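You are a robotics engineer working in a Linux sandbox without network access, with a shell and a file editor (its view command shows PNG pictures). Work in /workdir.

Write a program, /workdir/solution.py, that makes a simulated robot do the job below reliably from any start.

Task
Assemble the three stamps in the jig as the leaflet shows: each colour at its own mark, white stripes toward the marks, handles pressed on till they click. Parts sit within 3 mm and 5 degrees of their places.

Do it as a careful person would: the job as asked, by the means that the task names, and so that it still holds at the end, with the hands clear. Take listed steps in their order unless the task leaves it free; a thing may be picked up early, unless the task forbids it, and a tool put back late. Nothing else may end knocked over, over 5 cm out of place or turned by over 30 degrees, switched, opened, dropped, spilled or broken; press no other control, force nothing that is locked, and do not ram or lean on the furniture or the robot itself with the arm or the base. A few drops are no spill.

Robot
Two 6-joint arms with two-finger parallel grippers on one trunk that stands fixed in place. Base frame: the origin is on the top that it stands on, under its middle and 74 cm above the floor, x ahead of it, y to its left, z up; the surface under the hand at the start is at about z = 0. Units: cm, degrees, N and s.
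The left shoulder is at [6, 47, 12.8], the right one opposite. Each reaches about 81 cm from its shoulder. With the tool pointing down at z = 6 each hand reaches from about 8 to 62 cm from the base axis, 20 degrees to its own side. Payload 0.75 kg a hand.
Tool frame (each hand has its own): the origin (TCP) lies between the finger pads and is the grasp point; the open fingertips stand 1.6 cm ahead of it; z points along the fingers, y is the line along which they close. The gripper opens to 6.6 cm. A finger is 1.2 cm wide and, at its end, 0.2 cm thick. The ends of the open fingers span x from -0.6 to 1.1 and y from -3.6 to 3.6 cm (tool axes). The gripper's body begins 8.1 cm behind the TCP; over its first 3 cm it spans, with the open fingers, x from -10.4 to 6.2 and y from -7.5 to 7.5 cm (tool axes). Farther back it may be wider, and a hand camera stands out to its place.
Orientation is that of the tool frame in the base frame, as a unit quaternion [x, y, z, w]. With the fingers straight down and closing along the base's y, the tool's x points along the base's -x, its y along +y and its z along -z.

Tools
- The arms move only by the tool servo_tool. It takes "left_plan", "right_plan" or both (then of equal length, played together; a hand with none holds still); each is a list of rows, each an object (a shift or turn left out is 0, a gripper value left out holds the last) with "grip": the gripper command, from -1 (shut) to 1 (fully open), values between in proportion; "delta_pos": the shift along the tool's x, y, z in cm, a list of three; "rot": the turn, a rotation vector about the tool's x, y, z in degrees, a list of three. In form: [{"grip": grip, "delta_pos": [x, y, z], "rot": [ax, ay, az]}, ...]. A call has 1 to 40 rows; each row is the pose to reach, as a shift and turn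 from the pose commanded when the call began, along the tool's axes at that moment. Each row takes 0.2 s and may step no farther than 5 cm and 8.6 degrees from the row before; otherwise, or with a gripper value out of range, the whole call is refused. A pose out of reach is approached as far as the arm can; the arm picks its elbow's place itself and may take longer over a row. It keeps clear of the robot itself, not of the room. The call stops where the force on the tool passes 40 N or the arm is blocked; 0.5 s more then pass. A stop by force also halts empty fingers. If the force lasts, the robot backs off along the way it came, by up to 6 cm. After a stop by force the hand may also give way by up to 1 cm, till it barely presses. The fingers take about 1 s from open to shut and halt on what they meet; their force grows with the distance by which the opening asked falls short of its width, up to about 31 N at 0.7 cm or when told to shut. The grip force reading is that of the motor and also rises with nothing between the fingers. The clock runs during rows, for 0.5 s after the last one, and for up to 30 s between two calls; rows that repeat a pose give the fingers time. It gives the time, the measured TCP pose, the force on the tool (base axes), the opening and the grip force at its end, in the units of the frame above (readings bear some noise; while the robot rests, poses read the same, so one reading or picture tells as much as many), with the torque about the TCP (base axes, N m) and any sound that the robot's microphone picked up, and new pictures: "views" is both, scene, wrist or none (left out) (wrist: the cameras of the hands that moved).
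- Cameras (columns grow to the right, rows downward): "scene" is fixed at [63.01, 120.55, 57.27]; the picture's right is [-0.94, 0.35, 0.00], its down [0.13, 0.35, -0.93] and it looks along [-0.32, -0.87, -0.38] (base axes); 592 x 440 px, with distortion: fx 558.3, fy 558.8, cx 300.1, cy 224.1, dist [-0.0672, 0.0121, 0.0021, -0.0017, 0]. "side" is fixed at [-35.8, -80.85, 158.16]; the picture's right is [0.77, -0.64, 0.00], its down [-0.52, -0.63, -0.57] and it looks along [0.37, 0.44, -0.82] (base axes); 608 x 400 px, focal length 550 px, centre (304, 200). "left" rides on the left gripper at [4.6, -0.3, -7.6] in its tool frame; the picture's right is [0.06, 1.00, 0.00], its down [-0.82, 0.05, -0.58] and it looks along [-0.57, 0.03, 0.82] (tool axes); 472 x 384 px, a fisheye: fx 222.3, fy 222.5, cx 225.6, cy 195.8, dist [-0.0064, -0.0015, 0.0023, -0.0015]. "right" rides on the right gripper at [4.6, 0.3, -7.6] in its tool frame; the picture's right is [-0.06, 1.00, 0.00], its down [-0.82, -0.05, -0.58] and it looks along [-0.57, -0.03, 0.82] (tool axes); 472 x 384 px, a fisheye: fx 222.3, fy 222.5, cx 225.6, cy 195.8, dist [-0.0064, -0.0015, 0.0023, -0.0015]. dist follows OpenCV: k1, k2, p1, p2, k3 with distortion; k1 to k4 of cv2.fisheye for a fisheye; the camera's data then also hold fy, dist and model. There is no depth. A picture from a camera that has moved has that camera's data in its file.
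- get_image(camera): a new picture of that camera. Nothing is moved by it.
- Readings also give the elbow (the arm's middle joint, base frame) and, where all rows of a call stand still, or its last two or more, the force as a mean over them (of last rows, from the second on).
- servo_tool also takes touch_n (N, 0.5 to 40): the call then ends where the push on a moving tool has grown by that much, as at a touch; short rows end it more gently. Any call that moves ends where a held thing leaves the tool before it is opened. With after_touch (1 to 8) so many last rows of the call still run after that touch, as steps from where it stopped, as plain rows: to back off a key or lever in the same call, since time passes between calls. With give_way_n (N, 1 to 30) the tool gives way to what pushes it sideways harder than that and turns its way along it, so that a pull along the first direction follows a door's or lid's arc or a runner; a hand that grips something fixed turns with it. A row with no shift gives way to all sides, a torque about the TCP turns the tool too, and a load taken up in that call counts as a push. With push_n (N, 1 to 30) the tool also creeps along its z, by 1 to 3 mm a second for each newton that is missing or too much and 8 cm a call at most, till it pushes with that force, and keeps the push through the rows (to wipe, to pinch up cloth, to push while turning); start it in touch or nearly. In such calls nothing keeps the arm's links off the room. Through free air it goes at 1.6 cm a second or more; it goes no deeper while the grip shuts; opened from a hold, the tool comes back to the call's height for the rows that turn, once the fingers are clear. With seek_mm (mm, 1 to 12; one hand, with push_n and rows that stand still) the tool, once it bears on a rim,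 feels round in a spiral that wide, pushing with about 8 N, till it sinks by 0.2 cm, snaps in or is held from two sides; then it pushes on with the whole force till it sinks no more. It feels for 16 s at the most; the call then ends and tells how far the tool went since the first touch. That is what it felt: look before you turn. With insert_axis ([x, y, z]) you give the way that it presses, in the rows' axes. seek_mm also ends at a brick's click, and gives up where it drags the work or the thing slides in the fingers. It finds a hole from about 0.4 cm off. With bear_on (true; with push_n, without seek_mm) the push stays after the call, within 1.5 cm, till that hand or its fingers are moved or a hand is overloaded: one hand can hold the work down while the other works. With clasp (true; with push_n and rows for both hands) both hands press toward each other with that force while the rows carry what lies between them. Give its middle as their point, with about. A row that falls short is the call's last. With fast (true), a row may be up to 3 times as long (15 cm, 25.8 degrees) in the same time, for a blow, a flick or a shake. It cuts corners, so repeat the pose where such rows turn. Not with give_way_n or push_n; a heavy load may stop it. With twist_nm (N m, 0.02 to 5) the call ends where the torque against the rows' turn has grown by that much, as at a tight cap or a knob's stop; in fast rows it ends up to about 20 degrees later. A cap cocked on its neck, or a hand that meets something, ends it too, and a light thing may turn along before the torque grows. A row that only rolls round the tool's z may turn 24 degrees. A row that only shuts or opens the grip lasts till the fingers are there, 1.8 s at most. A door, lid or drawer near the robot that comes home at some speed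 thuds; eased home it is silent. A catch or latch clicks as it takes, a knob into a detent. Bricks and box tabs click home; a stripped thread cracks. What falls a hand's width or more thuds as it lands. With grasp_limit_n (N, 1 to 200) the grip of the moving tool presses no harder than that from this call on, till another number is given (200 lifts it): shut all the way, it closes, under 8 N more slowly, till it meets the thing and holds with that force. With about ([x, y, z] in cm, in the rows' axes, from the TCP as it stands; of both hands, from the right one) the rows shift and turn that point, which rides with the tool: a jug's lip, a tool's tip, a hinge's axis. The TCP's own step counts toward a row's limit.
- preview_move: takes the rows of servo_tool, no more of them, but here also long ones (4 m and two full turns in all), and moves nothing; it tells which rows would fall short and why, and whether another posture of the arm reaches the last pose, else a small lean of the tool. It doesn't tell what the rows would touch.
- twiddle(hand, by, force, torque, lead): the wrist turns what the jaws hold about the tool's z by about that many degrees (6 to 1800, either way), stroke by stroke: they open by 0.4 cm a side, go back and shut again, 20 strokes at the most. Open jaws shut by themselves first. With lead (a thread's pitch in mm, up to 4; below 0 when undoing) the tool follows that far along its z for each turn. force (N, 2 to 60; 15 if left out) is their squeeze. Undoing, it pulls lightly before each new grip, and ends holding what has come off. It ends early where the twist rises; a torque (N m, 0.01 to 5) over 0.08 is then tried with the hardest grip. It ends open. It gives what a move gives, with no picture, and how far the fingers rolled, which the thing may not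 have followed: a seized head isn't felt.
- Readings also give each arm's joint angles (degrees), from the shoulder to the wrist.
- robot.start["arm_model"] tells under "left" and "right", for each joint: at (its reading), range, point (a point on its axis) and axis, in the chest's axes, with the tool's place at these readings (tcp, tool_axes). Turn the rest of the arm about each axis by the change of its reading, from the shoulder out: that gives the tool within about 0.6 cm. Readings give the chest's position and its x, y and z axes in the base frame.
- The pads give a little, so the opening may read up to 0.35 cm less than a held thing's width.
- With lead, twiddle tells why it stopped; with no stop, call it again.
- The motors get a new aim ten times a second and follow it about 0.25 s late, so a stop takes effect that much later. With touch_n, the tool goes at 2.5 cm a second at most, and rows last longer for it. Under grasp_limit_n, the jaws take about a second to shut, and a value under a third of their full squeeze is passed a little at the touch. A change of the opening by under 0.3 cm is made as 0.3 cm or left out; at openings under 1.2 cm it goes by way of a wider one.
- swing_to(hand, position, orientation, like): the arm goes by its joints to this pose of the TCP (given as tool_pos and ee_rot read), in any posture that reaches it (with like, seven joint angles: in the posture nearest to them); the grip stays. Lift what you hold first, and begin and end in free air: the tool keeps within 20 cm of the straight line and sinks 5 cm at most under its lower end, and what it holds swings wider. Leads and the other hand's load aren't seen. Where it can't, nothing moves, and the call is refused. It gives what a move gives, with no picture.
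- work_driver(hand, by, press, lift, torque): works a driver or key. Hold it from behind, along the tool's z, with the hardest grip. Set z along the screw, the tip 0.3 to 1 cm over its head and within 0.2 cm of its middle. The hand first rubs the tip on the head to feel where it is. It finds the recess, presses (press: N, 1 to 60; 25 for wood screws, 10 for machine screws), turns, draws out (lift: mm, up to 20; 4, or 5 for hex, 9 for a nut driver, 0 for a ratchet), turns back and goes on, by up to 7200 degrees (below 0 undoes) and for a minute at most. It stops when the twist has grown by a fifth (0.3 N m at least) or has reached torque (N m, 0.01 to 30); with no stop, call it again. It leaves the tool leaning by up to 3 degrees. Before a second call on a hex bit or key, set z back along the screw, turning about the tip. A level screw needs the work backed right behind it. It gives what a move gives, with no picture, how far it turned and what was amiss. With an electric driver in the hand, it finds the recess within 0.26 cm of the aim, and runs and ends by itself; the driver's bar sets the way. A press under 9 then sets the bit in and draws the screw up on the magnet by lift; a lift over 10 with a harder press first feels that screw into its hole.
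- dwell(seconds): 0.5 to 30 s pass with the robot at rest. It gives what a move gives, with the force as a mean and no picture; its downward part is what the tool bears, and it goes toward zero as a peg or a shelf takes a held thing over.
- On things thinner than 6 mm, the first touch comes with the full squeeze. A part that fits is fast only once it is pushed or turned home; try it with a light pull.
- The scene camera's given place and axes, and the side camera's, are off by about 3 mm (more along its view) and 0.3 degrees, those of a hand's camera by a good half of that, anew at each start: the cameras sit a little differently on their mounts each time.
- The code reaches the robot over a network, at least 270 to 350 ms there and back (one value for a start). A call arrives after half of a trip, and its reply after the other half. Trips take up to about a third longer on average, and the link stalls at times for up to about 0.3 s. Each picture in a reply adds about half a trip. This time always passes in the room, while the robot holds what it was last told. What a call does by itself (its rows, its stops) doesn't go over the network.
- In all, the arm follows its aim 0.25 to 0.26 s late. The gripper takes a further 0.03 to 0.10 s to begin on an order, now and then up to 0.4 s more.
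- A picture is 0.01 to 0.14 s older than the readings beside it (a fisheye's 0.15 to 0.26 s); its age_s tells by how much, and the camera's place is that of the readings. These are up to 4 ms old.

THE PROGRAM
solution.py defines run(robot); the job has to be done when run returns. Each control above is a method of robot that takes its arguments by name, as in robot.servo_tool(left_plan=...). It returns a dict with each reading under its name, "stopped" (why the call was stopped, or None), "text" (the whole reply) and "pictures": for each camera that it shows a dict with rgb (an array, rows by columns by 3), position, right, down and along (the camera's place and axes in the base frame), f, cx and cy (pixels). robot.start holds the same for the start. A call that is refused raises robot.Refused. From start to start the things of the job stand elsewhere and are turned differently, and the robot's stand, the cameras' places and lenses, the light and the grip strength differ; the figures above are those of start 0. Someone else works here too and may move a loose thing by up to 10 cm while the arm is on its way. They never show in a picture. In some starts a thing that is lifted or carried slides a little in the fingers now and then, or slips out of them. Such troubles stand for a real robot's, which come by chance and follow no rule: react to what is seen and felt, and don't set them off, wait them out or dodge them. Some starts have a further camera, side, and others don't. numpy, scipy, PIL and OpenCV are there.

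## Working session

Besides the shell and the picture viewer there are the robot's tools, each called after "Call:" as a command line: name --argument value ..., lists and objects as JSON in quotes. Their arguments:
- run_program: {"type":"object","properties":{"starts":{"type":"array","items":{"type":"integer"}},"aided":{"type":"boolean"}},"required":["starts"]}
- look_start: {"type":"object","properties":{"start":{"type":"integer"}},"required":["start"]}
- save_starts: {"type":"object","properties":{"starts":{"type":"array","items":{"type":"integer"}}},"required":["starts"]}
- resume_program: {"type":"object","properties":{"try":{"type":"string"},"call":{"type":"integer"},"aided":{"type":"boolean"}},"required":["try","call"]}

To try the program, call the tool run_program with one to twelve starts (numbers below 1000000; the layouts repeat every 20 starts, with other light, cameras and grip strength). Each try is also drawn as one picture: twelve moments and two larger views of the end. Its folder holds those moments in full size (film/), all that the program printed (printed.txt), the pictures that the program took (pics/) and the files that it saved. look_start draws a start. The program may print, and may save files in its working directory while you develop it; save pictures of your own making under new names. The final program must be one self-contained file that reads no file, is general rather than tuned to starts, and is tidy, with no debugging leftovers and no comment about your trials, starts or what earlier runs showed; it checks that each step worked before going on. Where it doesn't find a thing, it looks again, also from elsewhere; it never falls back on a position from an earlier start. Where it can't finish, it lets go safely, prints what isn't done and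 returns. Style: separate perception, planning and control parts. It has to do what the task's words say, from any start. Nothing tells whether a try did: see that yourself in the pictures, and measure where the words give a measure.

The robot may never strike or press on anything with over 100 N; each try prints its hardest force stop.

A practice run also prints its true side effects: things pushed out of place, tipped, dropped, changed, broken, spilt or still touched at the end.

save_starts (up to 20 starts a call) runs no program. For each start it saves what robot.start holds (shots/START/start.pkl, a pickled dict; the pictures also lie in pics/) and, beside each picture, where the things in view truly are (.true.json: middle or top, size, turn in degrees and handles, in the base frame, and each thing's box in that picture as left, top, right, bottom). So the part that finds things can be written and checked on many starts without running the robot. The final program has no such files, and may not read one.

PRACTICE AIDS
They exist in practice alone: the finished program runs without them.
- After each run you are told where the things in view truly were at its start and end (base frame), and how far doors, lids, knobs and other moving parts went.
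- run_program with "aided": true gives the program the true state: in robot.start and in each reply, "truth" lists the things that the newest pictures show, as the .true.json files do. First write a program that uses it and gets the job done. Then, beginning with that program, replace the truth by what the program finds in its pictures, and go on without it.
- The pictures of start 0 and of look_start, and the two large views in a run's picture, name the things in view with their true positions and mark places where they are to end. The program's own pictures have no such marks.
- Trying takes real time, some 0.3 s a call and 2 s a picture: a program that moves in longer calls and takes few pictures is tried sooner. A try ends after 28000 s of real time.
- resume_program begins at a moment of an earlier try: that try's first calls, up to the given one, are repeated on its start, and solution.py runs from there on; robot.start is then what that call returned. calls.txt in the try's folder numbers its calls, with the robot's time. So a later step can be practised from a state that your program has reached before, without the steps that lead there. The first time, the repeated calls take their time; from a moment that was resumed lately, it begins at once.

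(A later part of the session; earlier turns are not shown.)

Call:
run_program --starts '[4]' --aided true

```text
start 4: the program ran to its end; ended at 53 s after 21 calls; force stops 0; side effects: none; picture: runs/003_start4/film.png
truly, at the start (base frame, cm): dust cover middle [20.0, 24.7, 1.4], turned -14.0 degrees; red die holder middle [39.6, 27.8, 2.7], turned -177.0 degrees; stamp housing middle [22.2, -28.1, 1.5], turned 165.0 degrees; dust cover middle [28.4, 14.2, 1.4], turned 157.0 degrees; blue die holder middle [49.1, 30.4, 2.7], turned -119.0 degrees; stamp housing middle [34.6, -22.3, 1.5], turned -144.0 degrees; dust cover middle [29.3, 23.2, 1.4], turned 130.0 degrees; green die holder middle [23.9, 34.0, 2.7], turned 25.0 degrees; stamp housing middle [41.6, -31.0, 1.5], turned 149.0 degrees; red stamp handle middle [50.6, -40.3, 1.6], turned -104.0 degrees; blue stamp handle middle [28.6, -37.4, 1.7], turned -25.0 degrees; green stamp handle middle [43.6, -43.3, 1.7], turned 82.0 degrees; cover board middle [34.8, 24.7, 0.3], turned -90.0 degrees; stamp jig middle [34.0, -3.0, 1.0], turned -90.0 degrees; printed yellow t-shirt middle [32.1, 51.3, 3.2], its own corners (two of the hem, then the upper outer ends) [[32.5, 43.4, 0.1], [31.7, 50.6, 0.1], [41.9, 56.2, 0.1], [24.4, 45.8, 0.1]], the middle of its top edge [34.3, 59.7, 0.5], 20% lying open; handle board middle [35.0, -33.5, 0.3], turned -90.0 degrees
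truly, at the end (base frame, cm): dust cover middle [20.0, 24.7, 1.4], turned -14.0 degrees; red die holder middle [39.6, 27.8, 2.7], turned -177.0 degrees; stamp housing middle [22.2, -28.1, 1.5], turned 165.0 degrees; dust cover middle [28.4, 14.2, 1.4], turned 157.0 degrees; blue die holder middle [49.1, 30.4, 2.7], turned -119.0 degrees; stamp housing middle [34.6, -22.3, 1.5], turned -144.0 degrees; dust cover middle [29.3, 23.2, 1.4], turned 130.0 degrees; green die holder middle [23.9, 34.0, 2.7], turned 25.0 degrees; stamp housing middle [41.6, -31.0, 1.5], turned 149.0 degrees; red stamp handle middle [50.6, -40.3, 1.6], turned -104.0 degrees; blue stamp handle middle [28.6, -37.4, 1.7], turned -25.0 degrees; green stamp handle middle [43.6, -43.3, 1.7], turned 82.0 degrees; cover board middle [34.8, 24.7, 0.3], turned -90.0 degrees; handle board middle [35.0, -33.5, 0.3], turned -90.0 degrees; printed yellow t-shirt middle [32.1, 51.3, 3.2], its own corners (two of the hem, then the upper outer ends) [[32.5, 43.4, 0.1], [31.7, 50.6, 0.1], [41.9, 56.2, 0.1], [24.4, 45.8, 0.1]], the middle of its top edge [34.3, 59.7, 0.5], 20% lying open; stamp jig middle [34.0, -3.0, 1.0], turned -90.0 degrees
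0, 17.7, -15.9, 99.9, 49.6] 6.9
right cmd [45  7 20] err [ 0.04 -9.82  0.01] [ 0.42  0.19 -0.39] None [-5.5, -7.9, -1.3] [53.8, 51.4, 0.0, 15.2, -16.0, 100.9, 49.4] 8.2
right cmd [ 45 -13  12] err [-0.03 -9.64 -0.98] [-0.2   0.94 -0.36] None [12.5, 8.5, 0.4] [34.3, 17.5, 0.0, 89.7, -5.8, 65.6, 36.6] 11.4
right cmd [45 -3 12] err [-0.27 -9.86 -0.06] [ 0.35  0.36 -0.08] None [-10.5, -11.1, -2.5] [43.9, 28.3, 0.0, 70.8, -6.7, 73.8, 45.3] 13.4
right cmd [45  7 12] err [-0.26 -9.74 -0.03] [0.1  0.36 0.12] None [-14.4, -18.9, -5.6] [51.3, 50.6, 0.0, 30.9, -7.4, 92.3, 50.5] 15.5
right cmd [ 36 -11   6] err [-0.09 -9.63 -0.49] [-0.11  0.57 -0.11] None [9.6, 8.6, -2.4] [41.2, 15.7, 0.0, 103.4, 0.4, 61.4, 41.1] 18.2
right cmd [36 -3  6] err [-0.15 -9.9   0.1 ] [ 0.34  0.11 -0.11] None [-8.0, -10.0, -0.5] [48.6, 24.0, 0.0, 89.1, 0.4, 66.8, 48.5] 20.3
right cmd [36  5  6] err [-0.23 -9.83  0.09] [ 0.34  0.23 -0.11] None [-9.1, -13.1, -0.4] [54.6, 36.2, 0.0, 68.2, 0.4, 75.5, 54.5] 22.4
right cmd [34 -3  6] err [-0.25 -9.63 -0.69] [-0.41  0.57 -0.16] None [9.9, 11.8, -2.1] [51.0, 23.1, 0.0, 92.1, 0.2, 65.5, -39.0] 26.2
right cmd [34 -3 12] err [-0.33 -9.9  -1.12] [-0.92  1.15  0.57] None [1.0, 0.9, -6.5] [50.8, 19.4, 0.0, 86.6, 0.4, 75.4, 50.0] 30.1
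right cmd [ 23 -28   7] err [ 0.04 -9.54 -0.11] [0.69 0.11 0.23] None [7.3, 4.4, 0.8] [28.3, -22.5, 0.0, 144.6, 0.8, 57.7, 27.6] 33.2
right cmd [ 30.  -37.4   7. ] err [-0.56 -9.61 -0.49] [1.03 0.46 0.23] None [-7.2, -0.5, 0.1] [-0.8, -13.4, 0.0, 137.6, 1.2, 56.3, -1.7] 35.6
right cmd [ 44.  -43.3   7. ] err [-0.43 -9.49 -0.53] [1.26 0.46 0.11] None [-10.1, 2.5, -1.0] [-9.3, 11.9, 0.0, 107.1, 1.3, 61.8, -10.1] 38.1
right cmd [ 42 -31   7] err [-0.11 -9.61 -0.72] [0.92 1.03 0.11] None [11.4, 1.3, -1.7] [9.5, 9.6, 0.0, 110.7, 1.3, 60.6, 8.7] 40.4
left cmd [21.  24.7  7. ] err [ 0.16 -0.14  0.51] [-0.34 -0.46 -0.11] None [0.7, -0.4, 5.1] [56.0, -8.5, 0.0, 130.4, -0.1, 57.6, 55.9] 43.3
left cmd [30.  23.2  7. ] err [-0.14  0.06  0.03] [ 0.   -0.11 -0.11] None [-4.7, 5.3, -1.0] [44.9, 3.7, 0.0, 117.1, 0.0, 59.1, 44.8] 45.4
left cmd [25 34  8] err [ 0.16 -0.23 -0.03] [-0.11 -0.23 -0.23] None [6.6, -4.9, -1.8] [34.6, -16.0, 0.0, 136.8, 0.0, 59.1, 34.4] 47.7
left cmd [41.  27.8  8. ] err [-0.24  0.09  0.13] [-0.11  0.   -0.11] None [-8.7, 3.7, -0.9] [28.8, 12.9, 0.0, 102.1, 0.1, 65.1, 28.5] 50.2
left cmd [38.  27.8 10. ] err [-0.03  0.03 -0.31] [0.51 0.4  0.35] None [8.0, -5.6, -0.1] [39.3, -2.4, 0.0, 122.8, -23.4, 42.9, 54.3] 52.5
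```

```bash
cd /workdir; ls runs/003_start4 runs/003_start4/pics | head -60; head -c 4500 runs/003_start4/printed.txt; head -5 runs/003_start4/calls.txt | cut -c1-400
```

```text
runs/003_start4:
calls.txt
film
film.png
log.pkl
pics
printed.txt
solution.py

runs/003_start4/pics:
000_left.json
000_left.png
000_right.json
000_right.png
000_scene.json
000_scene.png
000_side.json
000_side.png
001_left.json
001_left.png
002_right.json
002_right.png
003_right.json
003_right.png
005_right.json
005_right.png
006_right.json
006_right.png
007_right.json
007_right.png
009_right.json
009_right.png
010_right.json
010_right.png
011_right.json
011_right.png
013_right.json
013_right.png
014_right.json
014_right.png
016_right.json
016_right.png
017_right.json
017_right.png
019_right.json
019_right.png
020_right.json
020_right.png
021_right.json
021_right.png
023_left.json
023_left.png
024_left.json
024_left.png
025_left.json
025_left.png
027_left.json
027_left.png
028_left.json
028_left.png
/workdir/runs/003_start4 2 ['Refused', '__class__', '__copy__', '__deepcopy__', '__delattr__', '__dict__', '__dir__', '__doc__', '__eq__', '__firstlineno__', '__format__', '__ge__', '__getattr__', '__getattribute__', '__getstate__', '__gt__', '__hash__', '__init__', '__init_subclass__', '__le__', '__lt__', '__module__', '__ne__', '__new__', '__reduce__', '__reduce_ex__', '__repr__', '__setattr__', '__sizeof__', '__static_attributes__', '__str__', '__subclasshook__', '__weakref__', '_answer', '_n', 'start']
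<class 'list'> [{'name': 'dust cover', 'centre': [20.0, 24.7, 1.4], 'size': [5.6, 3.4, 1.5], 'yaw': -14.0, 'tilt': 0, 'foot_top_z': [0.6, 2.1]}, {'name': 'red die holder', 'centre': [39.6, 27.8, 2.7], 'size': [4.9, 2.7, 4.1], 'yaw': -177.0, 'tilt': 0, 'foot_top_z': [0.6, 4.7]}, {'name': 'stamp housing', 'centre': 
left cmd [30 35 25] err [ 0.18 -0.11 -0.12] [-0.11  0.11 -0.11] None [7.6, -4.0, 3.2] [26.5, -16.6, 0.0, 103.6, 0.1, 93.1, 26.4] 2.1
t: 2.1
left_tool_pos: [30.18, 34.89, 24.88]
left_ee_rot: [0.001, 1.0, -0.001, -0.001]
left_ft_force: [7.6, -4.0, 3.2]
left_mean force: [6.84, -3.74, 2.95]
left_ft_torque: [-0.07, -0.27, 0.06]
left_finger_gap: 6.6
left_grip_force: 0.0
left_joint angles: [26.5, -16.6, 0.0, 103.6, 0.1, 93.1, 26.4]
left_elbow: [3.4, 48.3, 43.31]
right_tool_pos: [27.45, -8.79, 25.54]
right_ee_rot: [-0.003, 1.0, -0.007, -0.003]
right_ft_force: [-2.7, -6.0, -3.7]
right_mean force: [-2.85, -5.72, -4.11]
right_ft_torque: [0.21, -0.01, 0.03]
right_finger_gap: 6.6
right_grip_force: 0.2
right_joint angles: [60.7, 17.5, 0.0, 61.2, -0.1, 102.2, 60.4]
right_elbow: [13.2, -34.18, 39.59]
left joints allow a turn about the tool's z of: [200.0, -140.0]
chest position: [0.01, 0.0, 12.8]
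chest axes: [[1.0, 0.0, 0.0], [0.0, 1.0, 0.0], [0.0, 0.0, 1.0]]
dict_keys(['stopped', 'text', 't', 'left_tool_pos', 'left_ee_rot', 'left_ft_force', 'left_mean force', 'left_ft_torque', 'left_finger_gap', 'left_grip_force', 'left_joint angles', 'left_elbow', 'right_tool_pos', 'right_ee_rot', 'right_ft_force', 'right_mean force', 'right_ft_torque', 'right_finger_gap', 'right_grip_force', 'right_joint angles', 'right_elbow', "left joints allow a turn about the tool's z of", 'chest position', 'chest axes', 'truth', 'pictures'])
right cmd [ 45 -13  20] err [-0.09  0.14  0.44] [ 0.83  0.3  -0.09] None [1.9, 0.9, 4.9] [46.5, 22.0, 0.0, 66.4, -13.9, 77.6, 48.0] 4.8
right cmd [45 -3 20] err [-0.05  0.11  0.05] [ 0.15  0.3  -0.21] None [-7.4, -11.6, -3.5] [53.8, 50.1, 0.0, 17.7, -15.9, 99.9, 49.6] 6.9
right cmd [45  7 20] err [ 0.04 -9.82  0.01] [ 0.42  0.19 -0.39] None [-5.5, -7.9, -1.3] [53.8, 51.4, 0.0, 15.2, -16.0, 100.9, 49.4] 8.2
right cmd [ 45 -13  12] err [-0.03 -9.64 -0.98] [-0.2   0.94 -0.36] None [12.5, 8.5, 0.4] [34.3, 17.5, 0.0, 89.7, -5.8, 65.6, 36.6] 11.4
right cmd [45 -3 12] err [-0.27 -9.86 -0.06] [ 0.35  0.36 -0.08] None [-10.5, -11.1, -2.5] [43.9, 28.3, 0.0, 70.8, -6.7, 73.8, 45.3] 13.4
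right cmd [45  7 12] err [-0.26 -9.74 -0.03] [0.1  0.36 0.12] None [-14.4, -18.9, -5.6] [51.3, 50.6, 0.0, 30.9, -7.4, 92.3, 50.5] 15.5
right cmd [ 36 -11   6] err [-0.09 -9.63 -0.49] [-0.11  0.57 -0.11] None [9.6, 8.6, -2.4] [41.2, 15.7, 0.0, 103.4, 0.4, 61.4, 41.1] 18.2
right cmd [36 -3  6] err [-0.15 -9.9   0.1 ] [ 0.34  0.11 -0.11] None [-8.0, -10.0, -0.5] [48.6, 24.0, 0.0, 89.1, 0.4, 66.8, 48.5] 20.3
right cmd [36  5  6] err [-0.23 -9.83  0.09] [ 0.34  0.23 -0.11] None [-9.1, -13.1, -0.4] [54.6, 36.2, 0.0, 68.2, 0.4, 75.5, 54.5] 22.4
right cmd [34 -3  6] err [-0.25 -9.63 -0.69] [-0.41  0.57 -0.16] None [9.9, 11.8, -2.1] [51.0, 23.1, 0.0, 92.1, 0.2, 65.5, -39.0] 26.2
right cmd [34 -3 12] err [-0.33 -9.9  -1.12] [-0.92  1.15  0.57] None [1.0, 0.9, -6.5] [50.8, 19.4, 0.0, 86.6, 0.4, 75.4, 50.0] 30.1
right cmd [ 23 -28   7] err [ 0.04 -9.54 -0.11] [0.69 0.11 0.23] None [7.3, 4.4, 0.8] [28.3, -22.5, 0.0, 144.6, 0.8, 57.7, 27.6] 33.2
right cmd [ 30.  -37.4   7. ] err [-0.56 -9.61 -0.49] [1.03 0.46 0.23] None [-7.2, -0.5, 0.1] [-0.8, -13.4, 0.0, 137.6, 1.2, 56.3, -1.7] 35.6
right cmd [ 44.  -43.3   7. ] err [-0.43 -9.49 -0.53] [1.26 0.46 0.11] None [-10.1, 2.5, -1.0] [-9.3, 11.9, 0.0, 107.1, 1.3, 61.8, -10.1] 38.1
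right cmd [ 42 -31   7] err [-0.11 -9.61 -0.72] [0.92 1.03 0.11] None [11.4, 1.3, -1.7] [9.5, 9.6, 0.0, 110.7, 1.3, 60.6, 8.7] 40.4
left cmd [21.  24.7  7. ] err [ 0.16 -0.14  0.51] [-0.34 -0.46 -0.11] None [0.7, -0.4, 5.1] [56.0, -8.5, 0.0, 130.4, -0.1, 57.6, 55.9] 43.3
left cmd [30.  23.2  7. ] err [-0.14  0.06  0.03] [ 0.   -0.1 2.1 s servo_tool
2 4.8 s servo_tool
3 6.9 s servo_tool
4 8.2 s servo_tool
5 11.4 s servo_tool
```

```bash
cd /workdir; cat > rot.py <<'E'
import sys,cv2,numpy as np
# out scale x0 y0 x1 y1 cols files : crops, turned by 180 degrees
out=sys.argv[1];sc=float(sys.argv[2]);x0,y0,x1,y1=map(int,sys.argv[3:7]);cols=int(sys.argv[7])
ims=[cv2.resize(cv2.imread(f)[y0:y1,x0:x1][::-1,::-1],None,fx=sc,fy=sc,interpolation=cv2.INTER_CUBIC) for f in sys.argv[8:]]
while len(ims)%cols: ims.append(ims[0]*0)
cv2.imwrite(out,np.vstack([np.hstack(ims[i:i+cols]) for i in range(0,len(ims),cols)]))
E
P=runs/003_start4/pics; python3 rot.py v/a.png 2 0 0 472 384 2 $P/002_right.png $P/003_right.png $P/007_right.png $P/009_right.png;  python3 rot.py v/b.png 2 0 40 472 300 2 $P/013_right.png $P/014_right.png $P/01[79]_right.png $P/02[4578]_left.png
```

```text
(no output)
```

View /workdir/v/a.png

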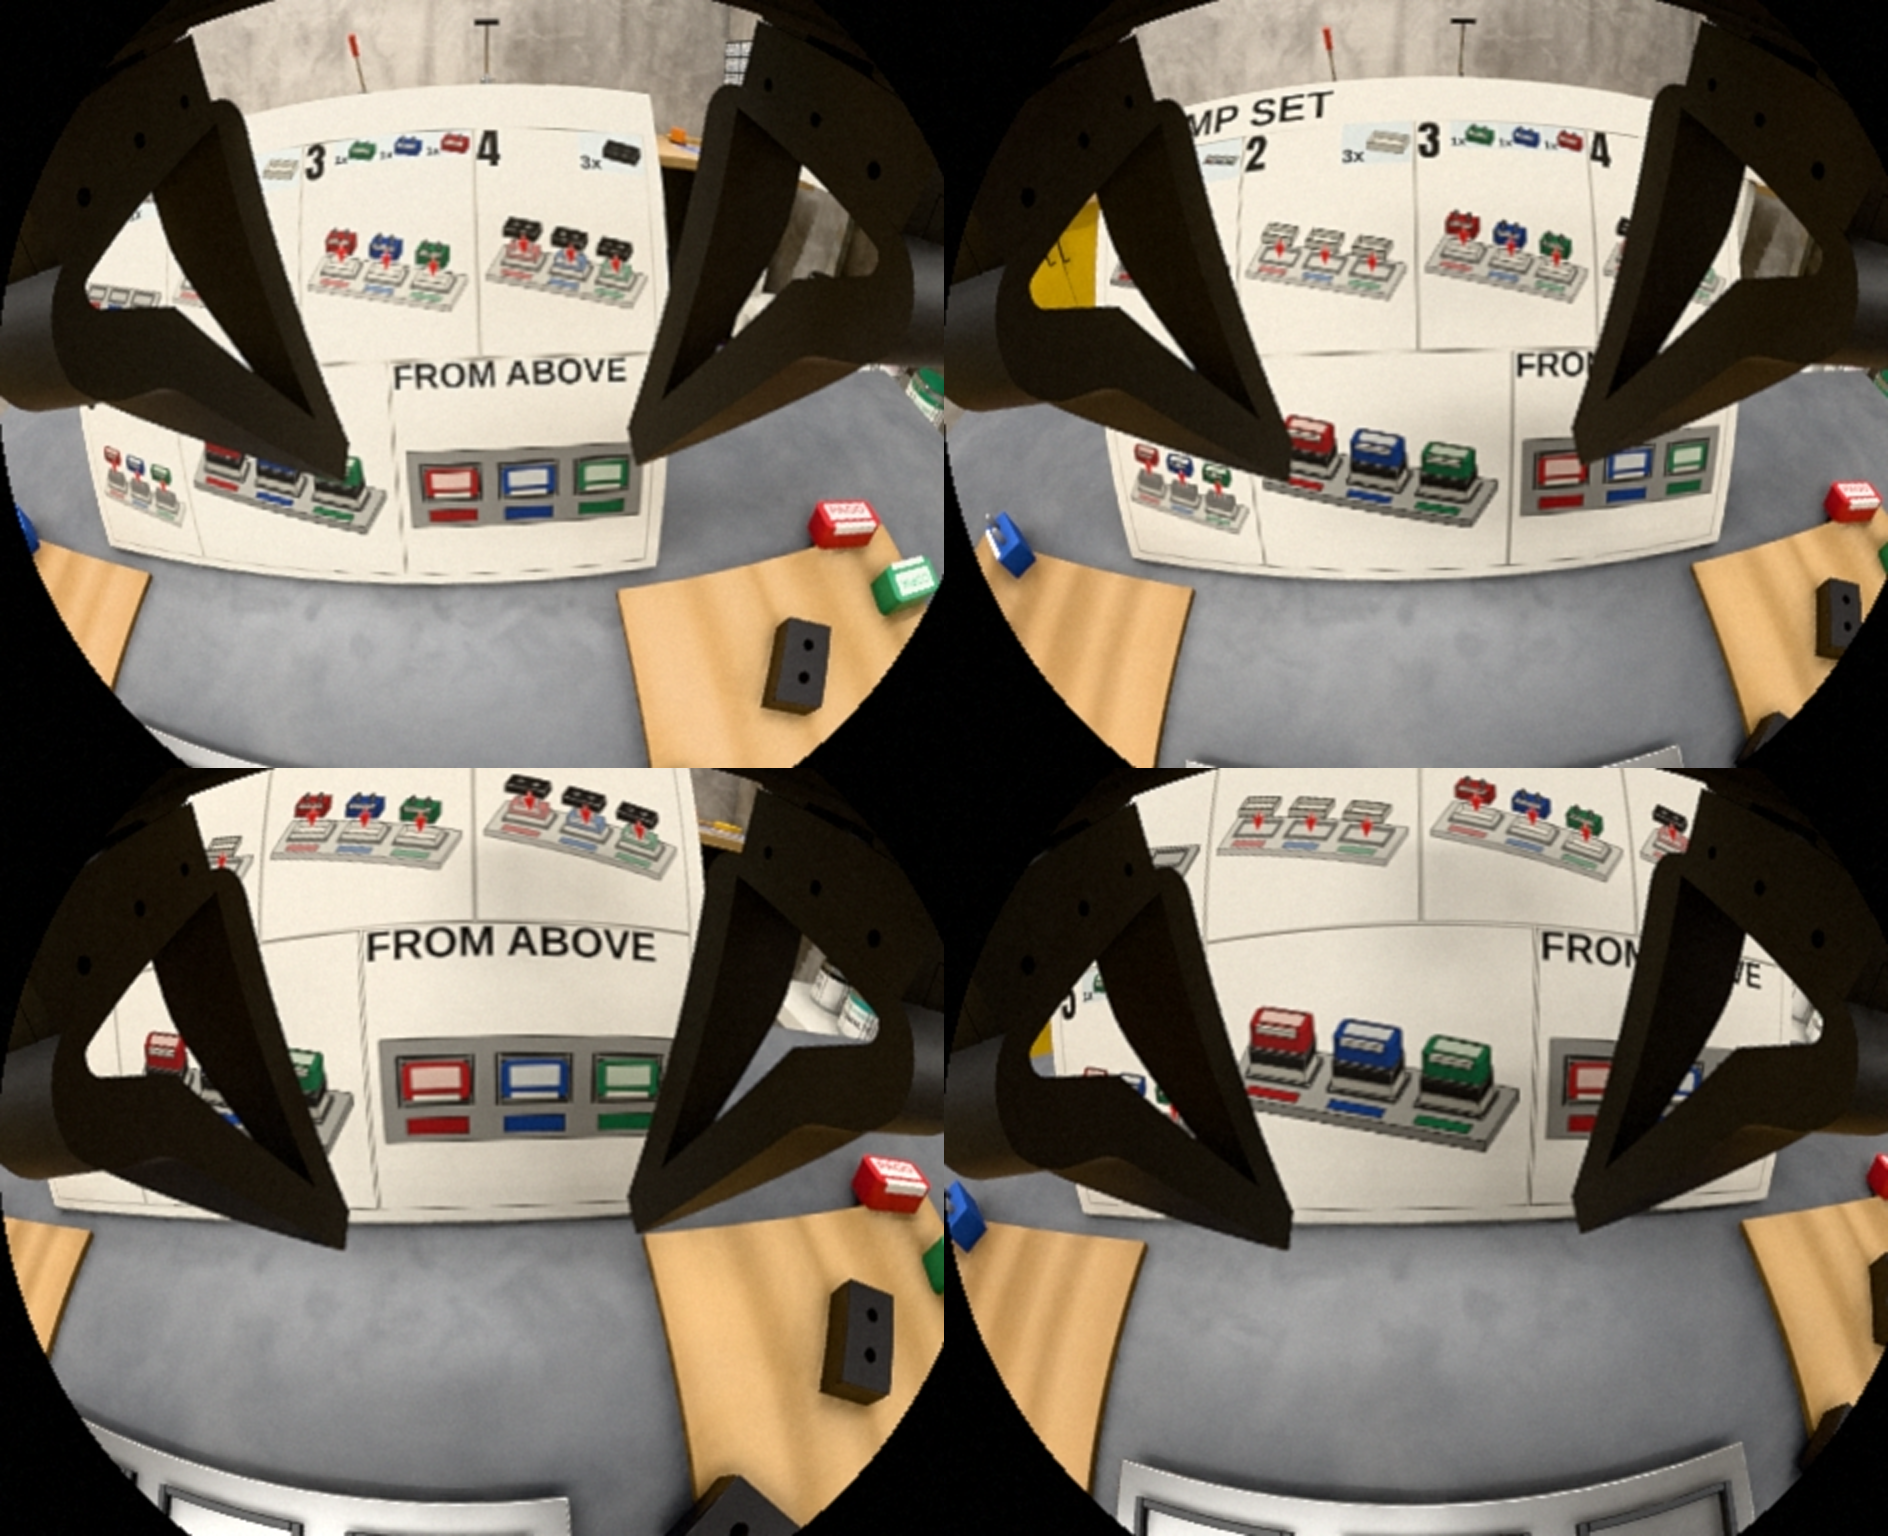

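View /workdir/v/b.png

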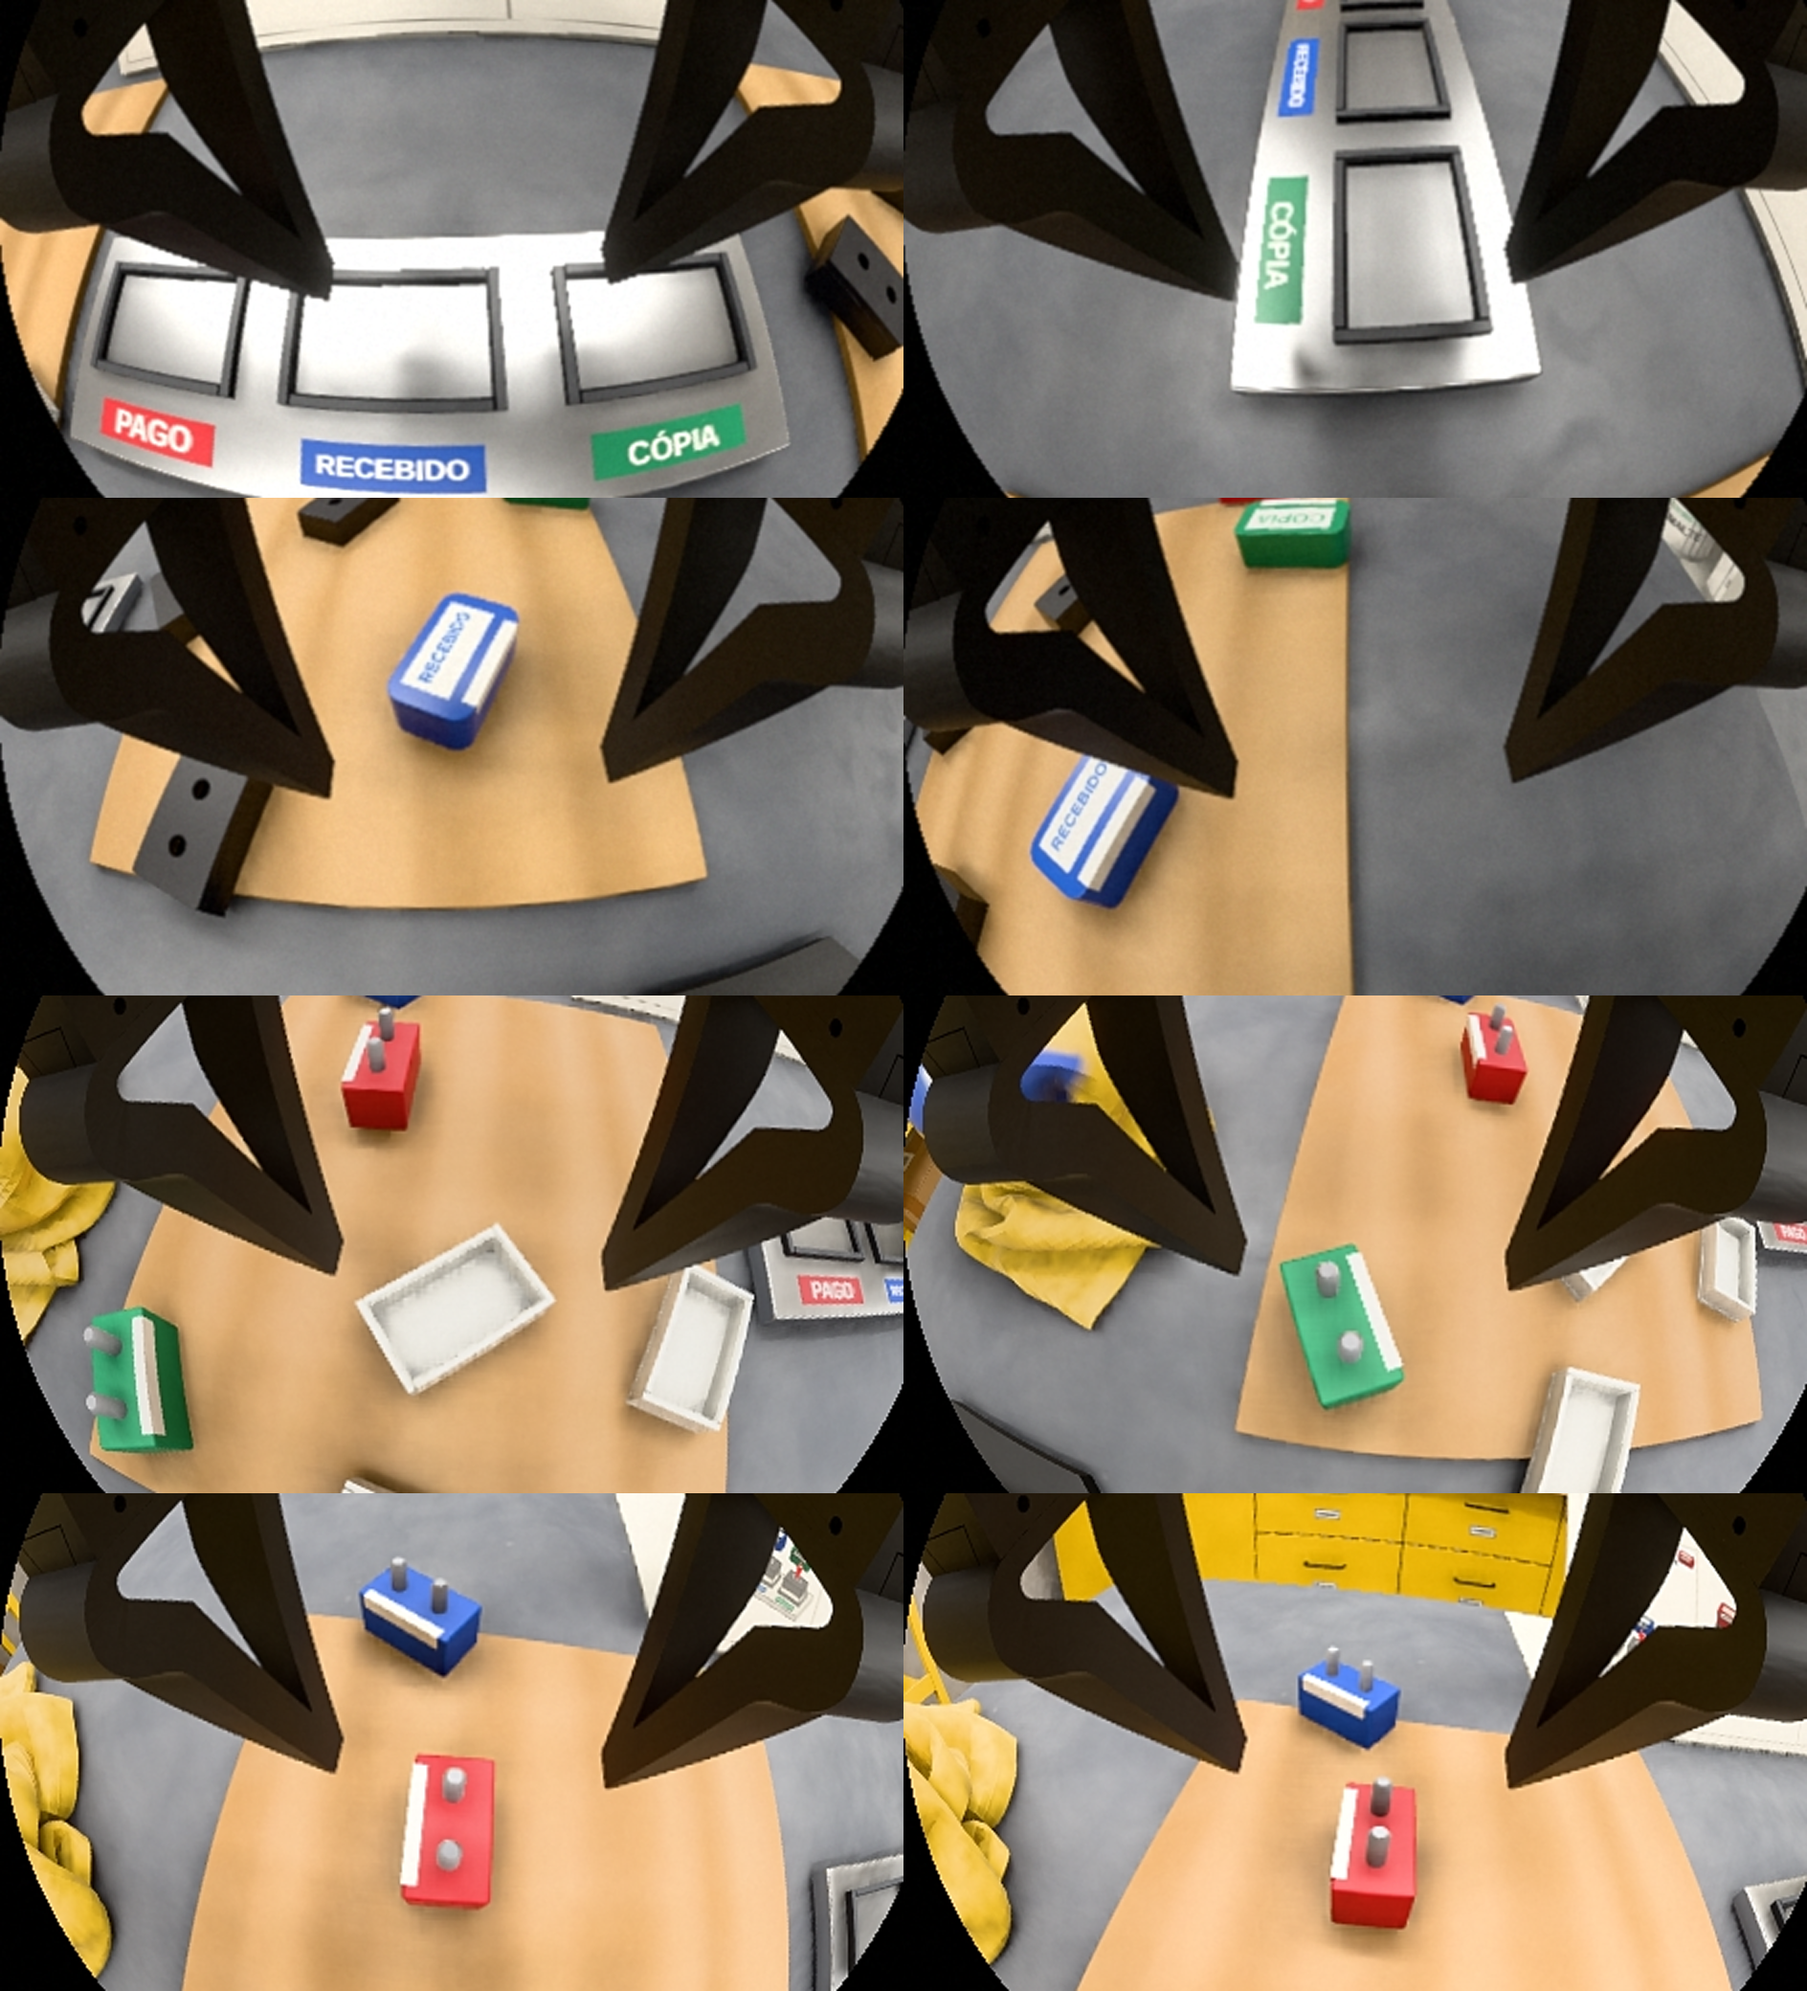

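```bash
cd /workdir; cat > kin0.py <<'E'
import numpy as np,pickle
from scipy.spatial.transform import Rotation as Rot
def fk(m,q,chest):
    R=np.eye(3);t=np.zeros(3)
    for a,p,q0,qq in zip(m['axis'],m['point'],m['at'],q):
        a=np.array(a);p=np.array(p)
        if not a.any(): continue
        Rj=Rot.from_rotvec(a/np.linalg.norm(a)*np.radians(qq-q0)).as_matrix()
        t=t+R@(p-Rj@p);R=R@Rj
    return R@np.array(m['tcp'])+t+chest, R@np.array(m['tool_axes']).T
if __name__=='__main__':
    S=pickle.load(open('shots/4/start.pkl','rb'));L=pickle.load(open('runs/003_start4/log.pkl','rb'))
    for r in L:
        h=r['hand'];p,R=fk(S['arm_model'][h],r[h+'_joint angles'],np.array([0,0,12.8]))
        Rm=Rot.from_quat(r[h+'_ee_rot']).as_matrix()
        pic=r['pictures'][h]
        Rc=np.array([pic['right'],pic['down'],pic['along']]).T
        print(h,np.round(p-r[h+'_tool_pos'],2),np.round(Rot.from_matrix(R@Rm.T).as_rotvec(degrees=True),2),np.round(Rm.T@(pic['position']-r[h+'_tool_pos']),2),np.round(Rot.from_matrix(Rm.T@Rc).as_rotvec(degrees=True),2),pic['age_s'])
    print(L[3]['text'][-400:]); print([k for k in L[3]])
    for s in range(20):
        S=pickle.load(open(f'shots/{s}/start.pkl','rb'))
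        o=[]
        for h in ('left','right'):
            pic=S['pictures'][h];Rm=Rot.from_quat(S[h+'_ee_rot']).as_matrix();Rc=np.array([pic['right'],pic['down'],pic['along']]).T
            o+=[np.round(Rm.T@(pic['position']-S[h+'_tool_pos']),2),np.round(Rot.from_matrix(Rm.T@Rc).as_rotvec(degrees=True),1)]
        print(s,*o,pic['f'],pic['cx'],pic['cy'],pic['dist'],pic['rgb'].shape)
E
python3 kin0.py
```

```text
left [ 0.03  0.   -0.03] [ 0.07 -0.03  0.06] [ 4.63 -0.42 -7.61] [-28.13 -26.33  83.59] 0.183
right [-0.    0.04 -0.03] [0.01 0.01 0.01] [ 4.64  0.39 -7.53] [-26.88 -28.41  90.23] 0.177
right [ 0.01 -0.02 -0.06] [ 0.    0.07 -0.07] [ 4.65  0.39 -7.53] [-26.87 -28.33  90.31] 0.188
right [ 0.01  0.01 -0.04] [-0.13  0.05  0.02] [ 4.66  0.39 -7.54] [-26.8  -28.39  90.15] 0.18
right [-0.01 -0.02  0.  ] [-0.02  0.01  0.06] [ 4.64  0.35 -7.55] [-26.89 -28.38  90.13] 0.179
right [-0.    0.01  0.01] [-0.03 -0.04  0.13] [ 4.65  0.36 -7.53] [-26.85 -28.38  90.11] 0.186
right [ 0.02 -0.01  0.01] [ 0.05 -0.03 -0.06] [ 4.64  0.37 -7.53] [-26.94 -28.43  90.19] 0.203
right [ 0.03 -0.   -0.01] [ 0.05 -0.01 -0.03] [ 4.63  0.36 -7.51] [-26.9  -28.35  90.19] 0.184
right [ 0.   -0.06 -0.06] [-0.03  0.05  0.01] [ 4.65  0.37 -7.54] [-26.87 -28.34  90.15] 0.178
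right [ 0.03 -0.02 -0.03] [-0.04 -0.01  0.06] [ 4.6   0.34 -7.53] [-26.86 -28.42  90.11] 0.195
right [-0.02 -0.01  0.  ] [0.02 0.02 0.03] [ 4.56  0.25 -7.54] [-27.02 -28.55  90.11] 0.185
right [ 0.    0.03 -0.  ] [0.08 0.   0.07] [ 4.62  0.36 -7.54] [-26.9  -28.36  90.12] 0.192
right [ 0.03 -0.   -0.01] [ 0.   -0.01 -0.01] [ 4.62  0.37 -7.53] [-26.86 -28.4   90.17] 0.174
right [0.05 0.03 0.02] [-0.02 -0.02 -0.05] [ 4.61  0.39 -7.52] [-26.81 -28.39  90.26] 0.205
right [-0.02  0.05 -0.06] [0.   0.1  0.01] [ 4.62  0.41 -7.52] [-26.85 -28.42  90.16] 0.186
right [0.02 0.02 0.  ] [ 0.06 -0.01 -0.01] [ 4.62  0.36 -7.52] [-26.88 -28.39  90.24] 0.18
left [ 0.03 -0.01  0.02] [-0.03  0.06  0.01] [ 4.63 -0.37 -7.66] [-27.98 -26.27  83.63] 0.168
left [ 0.01 -0.04 -0.  ] [-0.07 -0.01  0.06] [ 4.65 -0.4  -7.63] [-28.09 -26.34  83.56] 0.175
left [-0.    0.02 -0.02] [0.06 0.1  0.08] [ 4.63 -0.39 -7.61] [-28.08 -26.26  83.6 ] 0.169
left [-0.01 -0.03 -0.06] [ 0.08  0.08 -0.09] [ 4.62 -0.43 -7.6 ] [-28.09 -26.25  83.65] 0.17
left [-0.   -0.01 -0.  ] [-0.03 -0.01 -0.12] [ 4.63 -0.38 -7.63] [-28.04 -26.43  83.64] 0.194
orce: 0.0
right_joint angles: [53.8, 51.4, 0.0, 15.2, -16.0, 100.9, 49.4]
right_elbow: [21.99, -25.11, 26.89]
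right hand out of reach, approached as far as the arm can: row 1 (row 1: the arm is stretched; short by 3.1 cm and 0.0 degrees)
right joints allow a turn about the tool's z of: [120.0, -220.0]
chest position: [0.01, 0.0, 12.8]
chest axes: [[1.0, 0.0, 0.0], [0.0, 1.0, 0.0], [0.0, 0.0, 1.0]]
['stopped', 'text', 't', 'left_tool_pos', 'left_ee_rot', 'left_ft_force', 'left_ft_torque', 'left_finger_gap', 'left_grip_force', 'left_joint angles', 'left_elbow', 'right_tool_pos', 'right_ee_rot', 'right_ft_force', 'right_ft_torque', 'right_finger_gap', 'right_grip_force', 'right_joint angles', 'right_elbow', 'right hand out of reach, approached as far as the arm can', "right joints allow a turn about the tool's z of", 'chest position', 'chest axes', 'truth', 'pictures', 'cmd', 'hand']
0 [ 4.63 -0.35 -7.62] [-28.1 -26.5  83.6] [ 4.63  0.34 -7.58] [-26.9 -28.7  90.2] 222.3 225.6 195.8 [-0.0064 -0.0015  0.0023 -0.0015] (384, 472, 3)
1 [ 4.74 -0.17 -7.61] [-28.1 -26.4  83.7] [ 4.6   0.18 -7.53] [-26.9 -28.5  90.3] 222.3 225.6 195.8 [-0.0064 -0.0015  0.0023 -0.0015] (384, 472, 3)
2 [ 4.56 -0.22 -7.61] [-28.  -26.3  83.7] [ 4.71  0.28 -7.56] [-26.7 -28.5  90.3] 222.3 225.6 195.8 [-0.0064 -0.0015  0.0023 -0.0015] (384, 472, 3)
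3 [ 4.6  -0.38 -7.63] [-28.1 -26.4  83.7] [ 4.66  0.36 -7.55] [-26.8 -28.6  90.3] 222.3 225.6 195.8 [-0.0064 -0.0015  0.0023 -0.0015] (384, 472, 3)
4 [ 4.62 -0.38 -7.63] [-28.1 -26.2  83.6] [ 4.61  0.36 -7.55] [-26.8 -28.4  90.2] 222.3 225.6 195.8 [-0.0064 -0.0015  0.0023 -0.0015] (384, 472, 3)
5 [ 4.52 -0.3  -7.64] [-28.  -26.4  83.7] [ 4.73  0.34 -7.55] [-26.8 -28.5  90.3] 222.3 225.6 195.8 [-0.0064 -0.0015  0.0023 -0.0015] (384, 472, 3)
6 [ 4.52 -0.22 -7.64] [-28.  -26.2  83.7] [ 4.71  0.25 -7.56] [-26.8 -28.4  90.3] 222.3 225.6 195.8 [-0.0064 -0.0015  0.0023 -0.0015] (384, 472, 3)
7 [ 4.66 -0.16 -7.61] [-28.1 -26.4  83.6] [ 4.64  0.2  -7.51] [-26.8 -28.5  90.2] 222.3 225.6 195.8 [-0.0064 -0.0015  0.0023 -0.0015] (384, 472, 3)
8 [ 4.7  -0.19 -7.61] [-28.  -26.4  83.7] [ 4.65  0.19 -7.53] [-26.8 -28.5  90.3] 222.3 225.6 195.8 [-0.0064 -0.0015  0.0023 -0.0015] (384, 472, 3)
9 [ 4.75 -0.33 -7.63] [-28.1 -26.4  83.6] [ 4.53  0.31 -7.52] [-26.7 -28.6  90.2] 222.3 225.6 195.8 [-0.0064 -0.0015  0.0023 -0.0015] (384, 472, 3)
10 [ 4.57 -0.23 -7.61] [-28.  -26.4  83.6] [ 4.76  0.25 -7.57] [-26.8 -28.5  90.3] 222.3 225.6 195.8 [-0.0064 -0.0015  0.0023 -0.0015] (384, 472, 3)
11 [ 4.59 -0.36 -7.63] [-28.1 -26.3  83.6] [ 4.66  0.37 -7.55] [-26.8 -28.5  90.2] 222.3 225.6 195.8 [-0.0064 -0.0015  0.0023 -0.0015] (384, 472, 3)
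12 [ 4.69 -0.21 -7.6 ] [-28.1 -26.4  83.6] [ 4.58  0.22 -7.58] [-26.8 -28.4  90.3] 222.3 225.6 195.8 [-0.0064 -0.0015  0.0023 -0.0015] (384, 472, 3)
13 [ 4.7  -0.15 -7.6 ] [-28.  -26.3  83.6] [ 4.67  0.18 -7.53] [-26.9 -28.5  90.3] 222.3 225.6 195.8 [-0.0064 -0.0015  0.0023 -0.0015] (384, 472, 3)
14 [ 4.72 -0.27 -7.62] [-28.  -26.6  83.5] [ 4.56  0.22 -7.54] [-26.8 -28.5  90.1] 222.3 225.6 195.8 [-0.0064 -0.0015  0.0023 -0.0015] (384, 472, 3)
15 [ 4.58 -0.26 -7.63] [-28.1 -26.4  83.7] [ 4.7   0.26 -7.55] [-26.8 -28.5  90.3] 222.3 225.6 195.8 [-0.0064 -0.0015  0.0023 -0.0015] (384, 472, 3)
16 [ 4.76 -0.39 -7.67] [-28.1 -26.4  83.6] [ 4.56  0.34 -7.54] [-26.8 -28.5  90.2] 222.3 225.6 195.8 [-0.0064 -0.0015  0.0023 -0.0015] (384, 472, 3)
17 [ 4.72 -0.22 -7.66] [-28.1 -26.4  83.7] [ 4.57  0.22 -7.53] [-26.9 -28.5  90.3] 222.3 225.6 195.8 [-0.0064 -0.0015  0.0023 -0.0015] (384, 472, 3)
18 [ 4.67 -0.15 -7.62] [-28.1 -26.3  83.5] [ 4.63  0.18 -7.54] [-26.9 -28.5  90.2] 222.3 225.6 195.8 [-0.0064 -0.0015  0.0023 -0.0015] (384, 472, 3)
19 [ 4.62 -0.16 -7.62] [-28.2 -26.4  83.7] [ 4.71  0.21 -7.53] [-26.9 -28.5  90.3] 222.3 225.6 195.8 [-0.0064 -0.0015  0.0023 -0.0015] (384, 472, 3)
```

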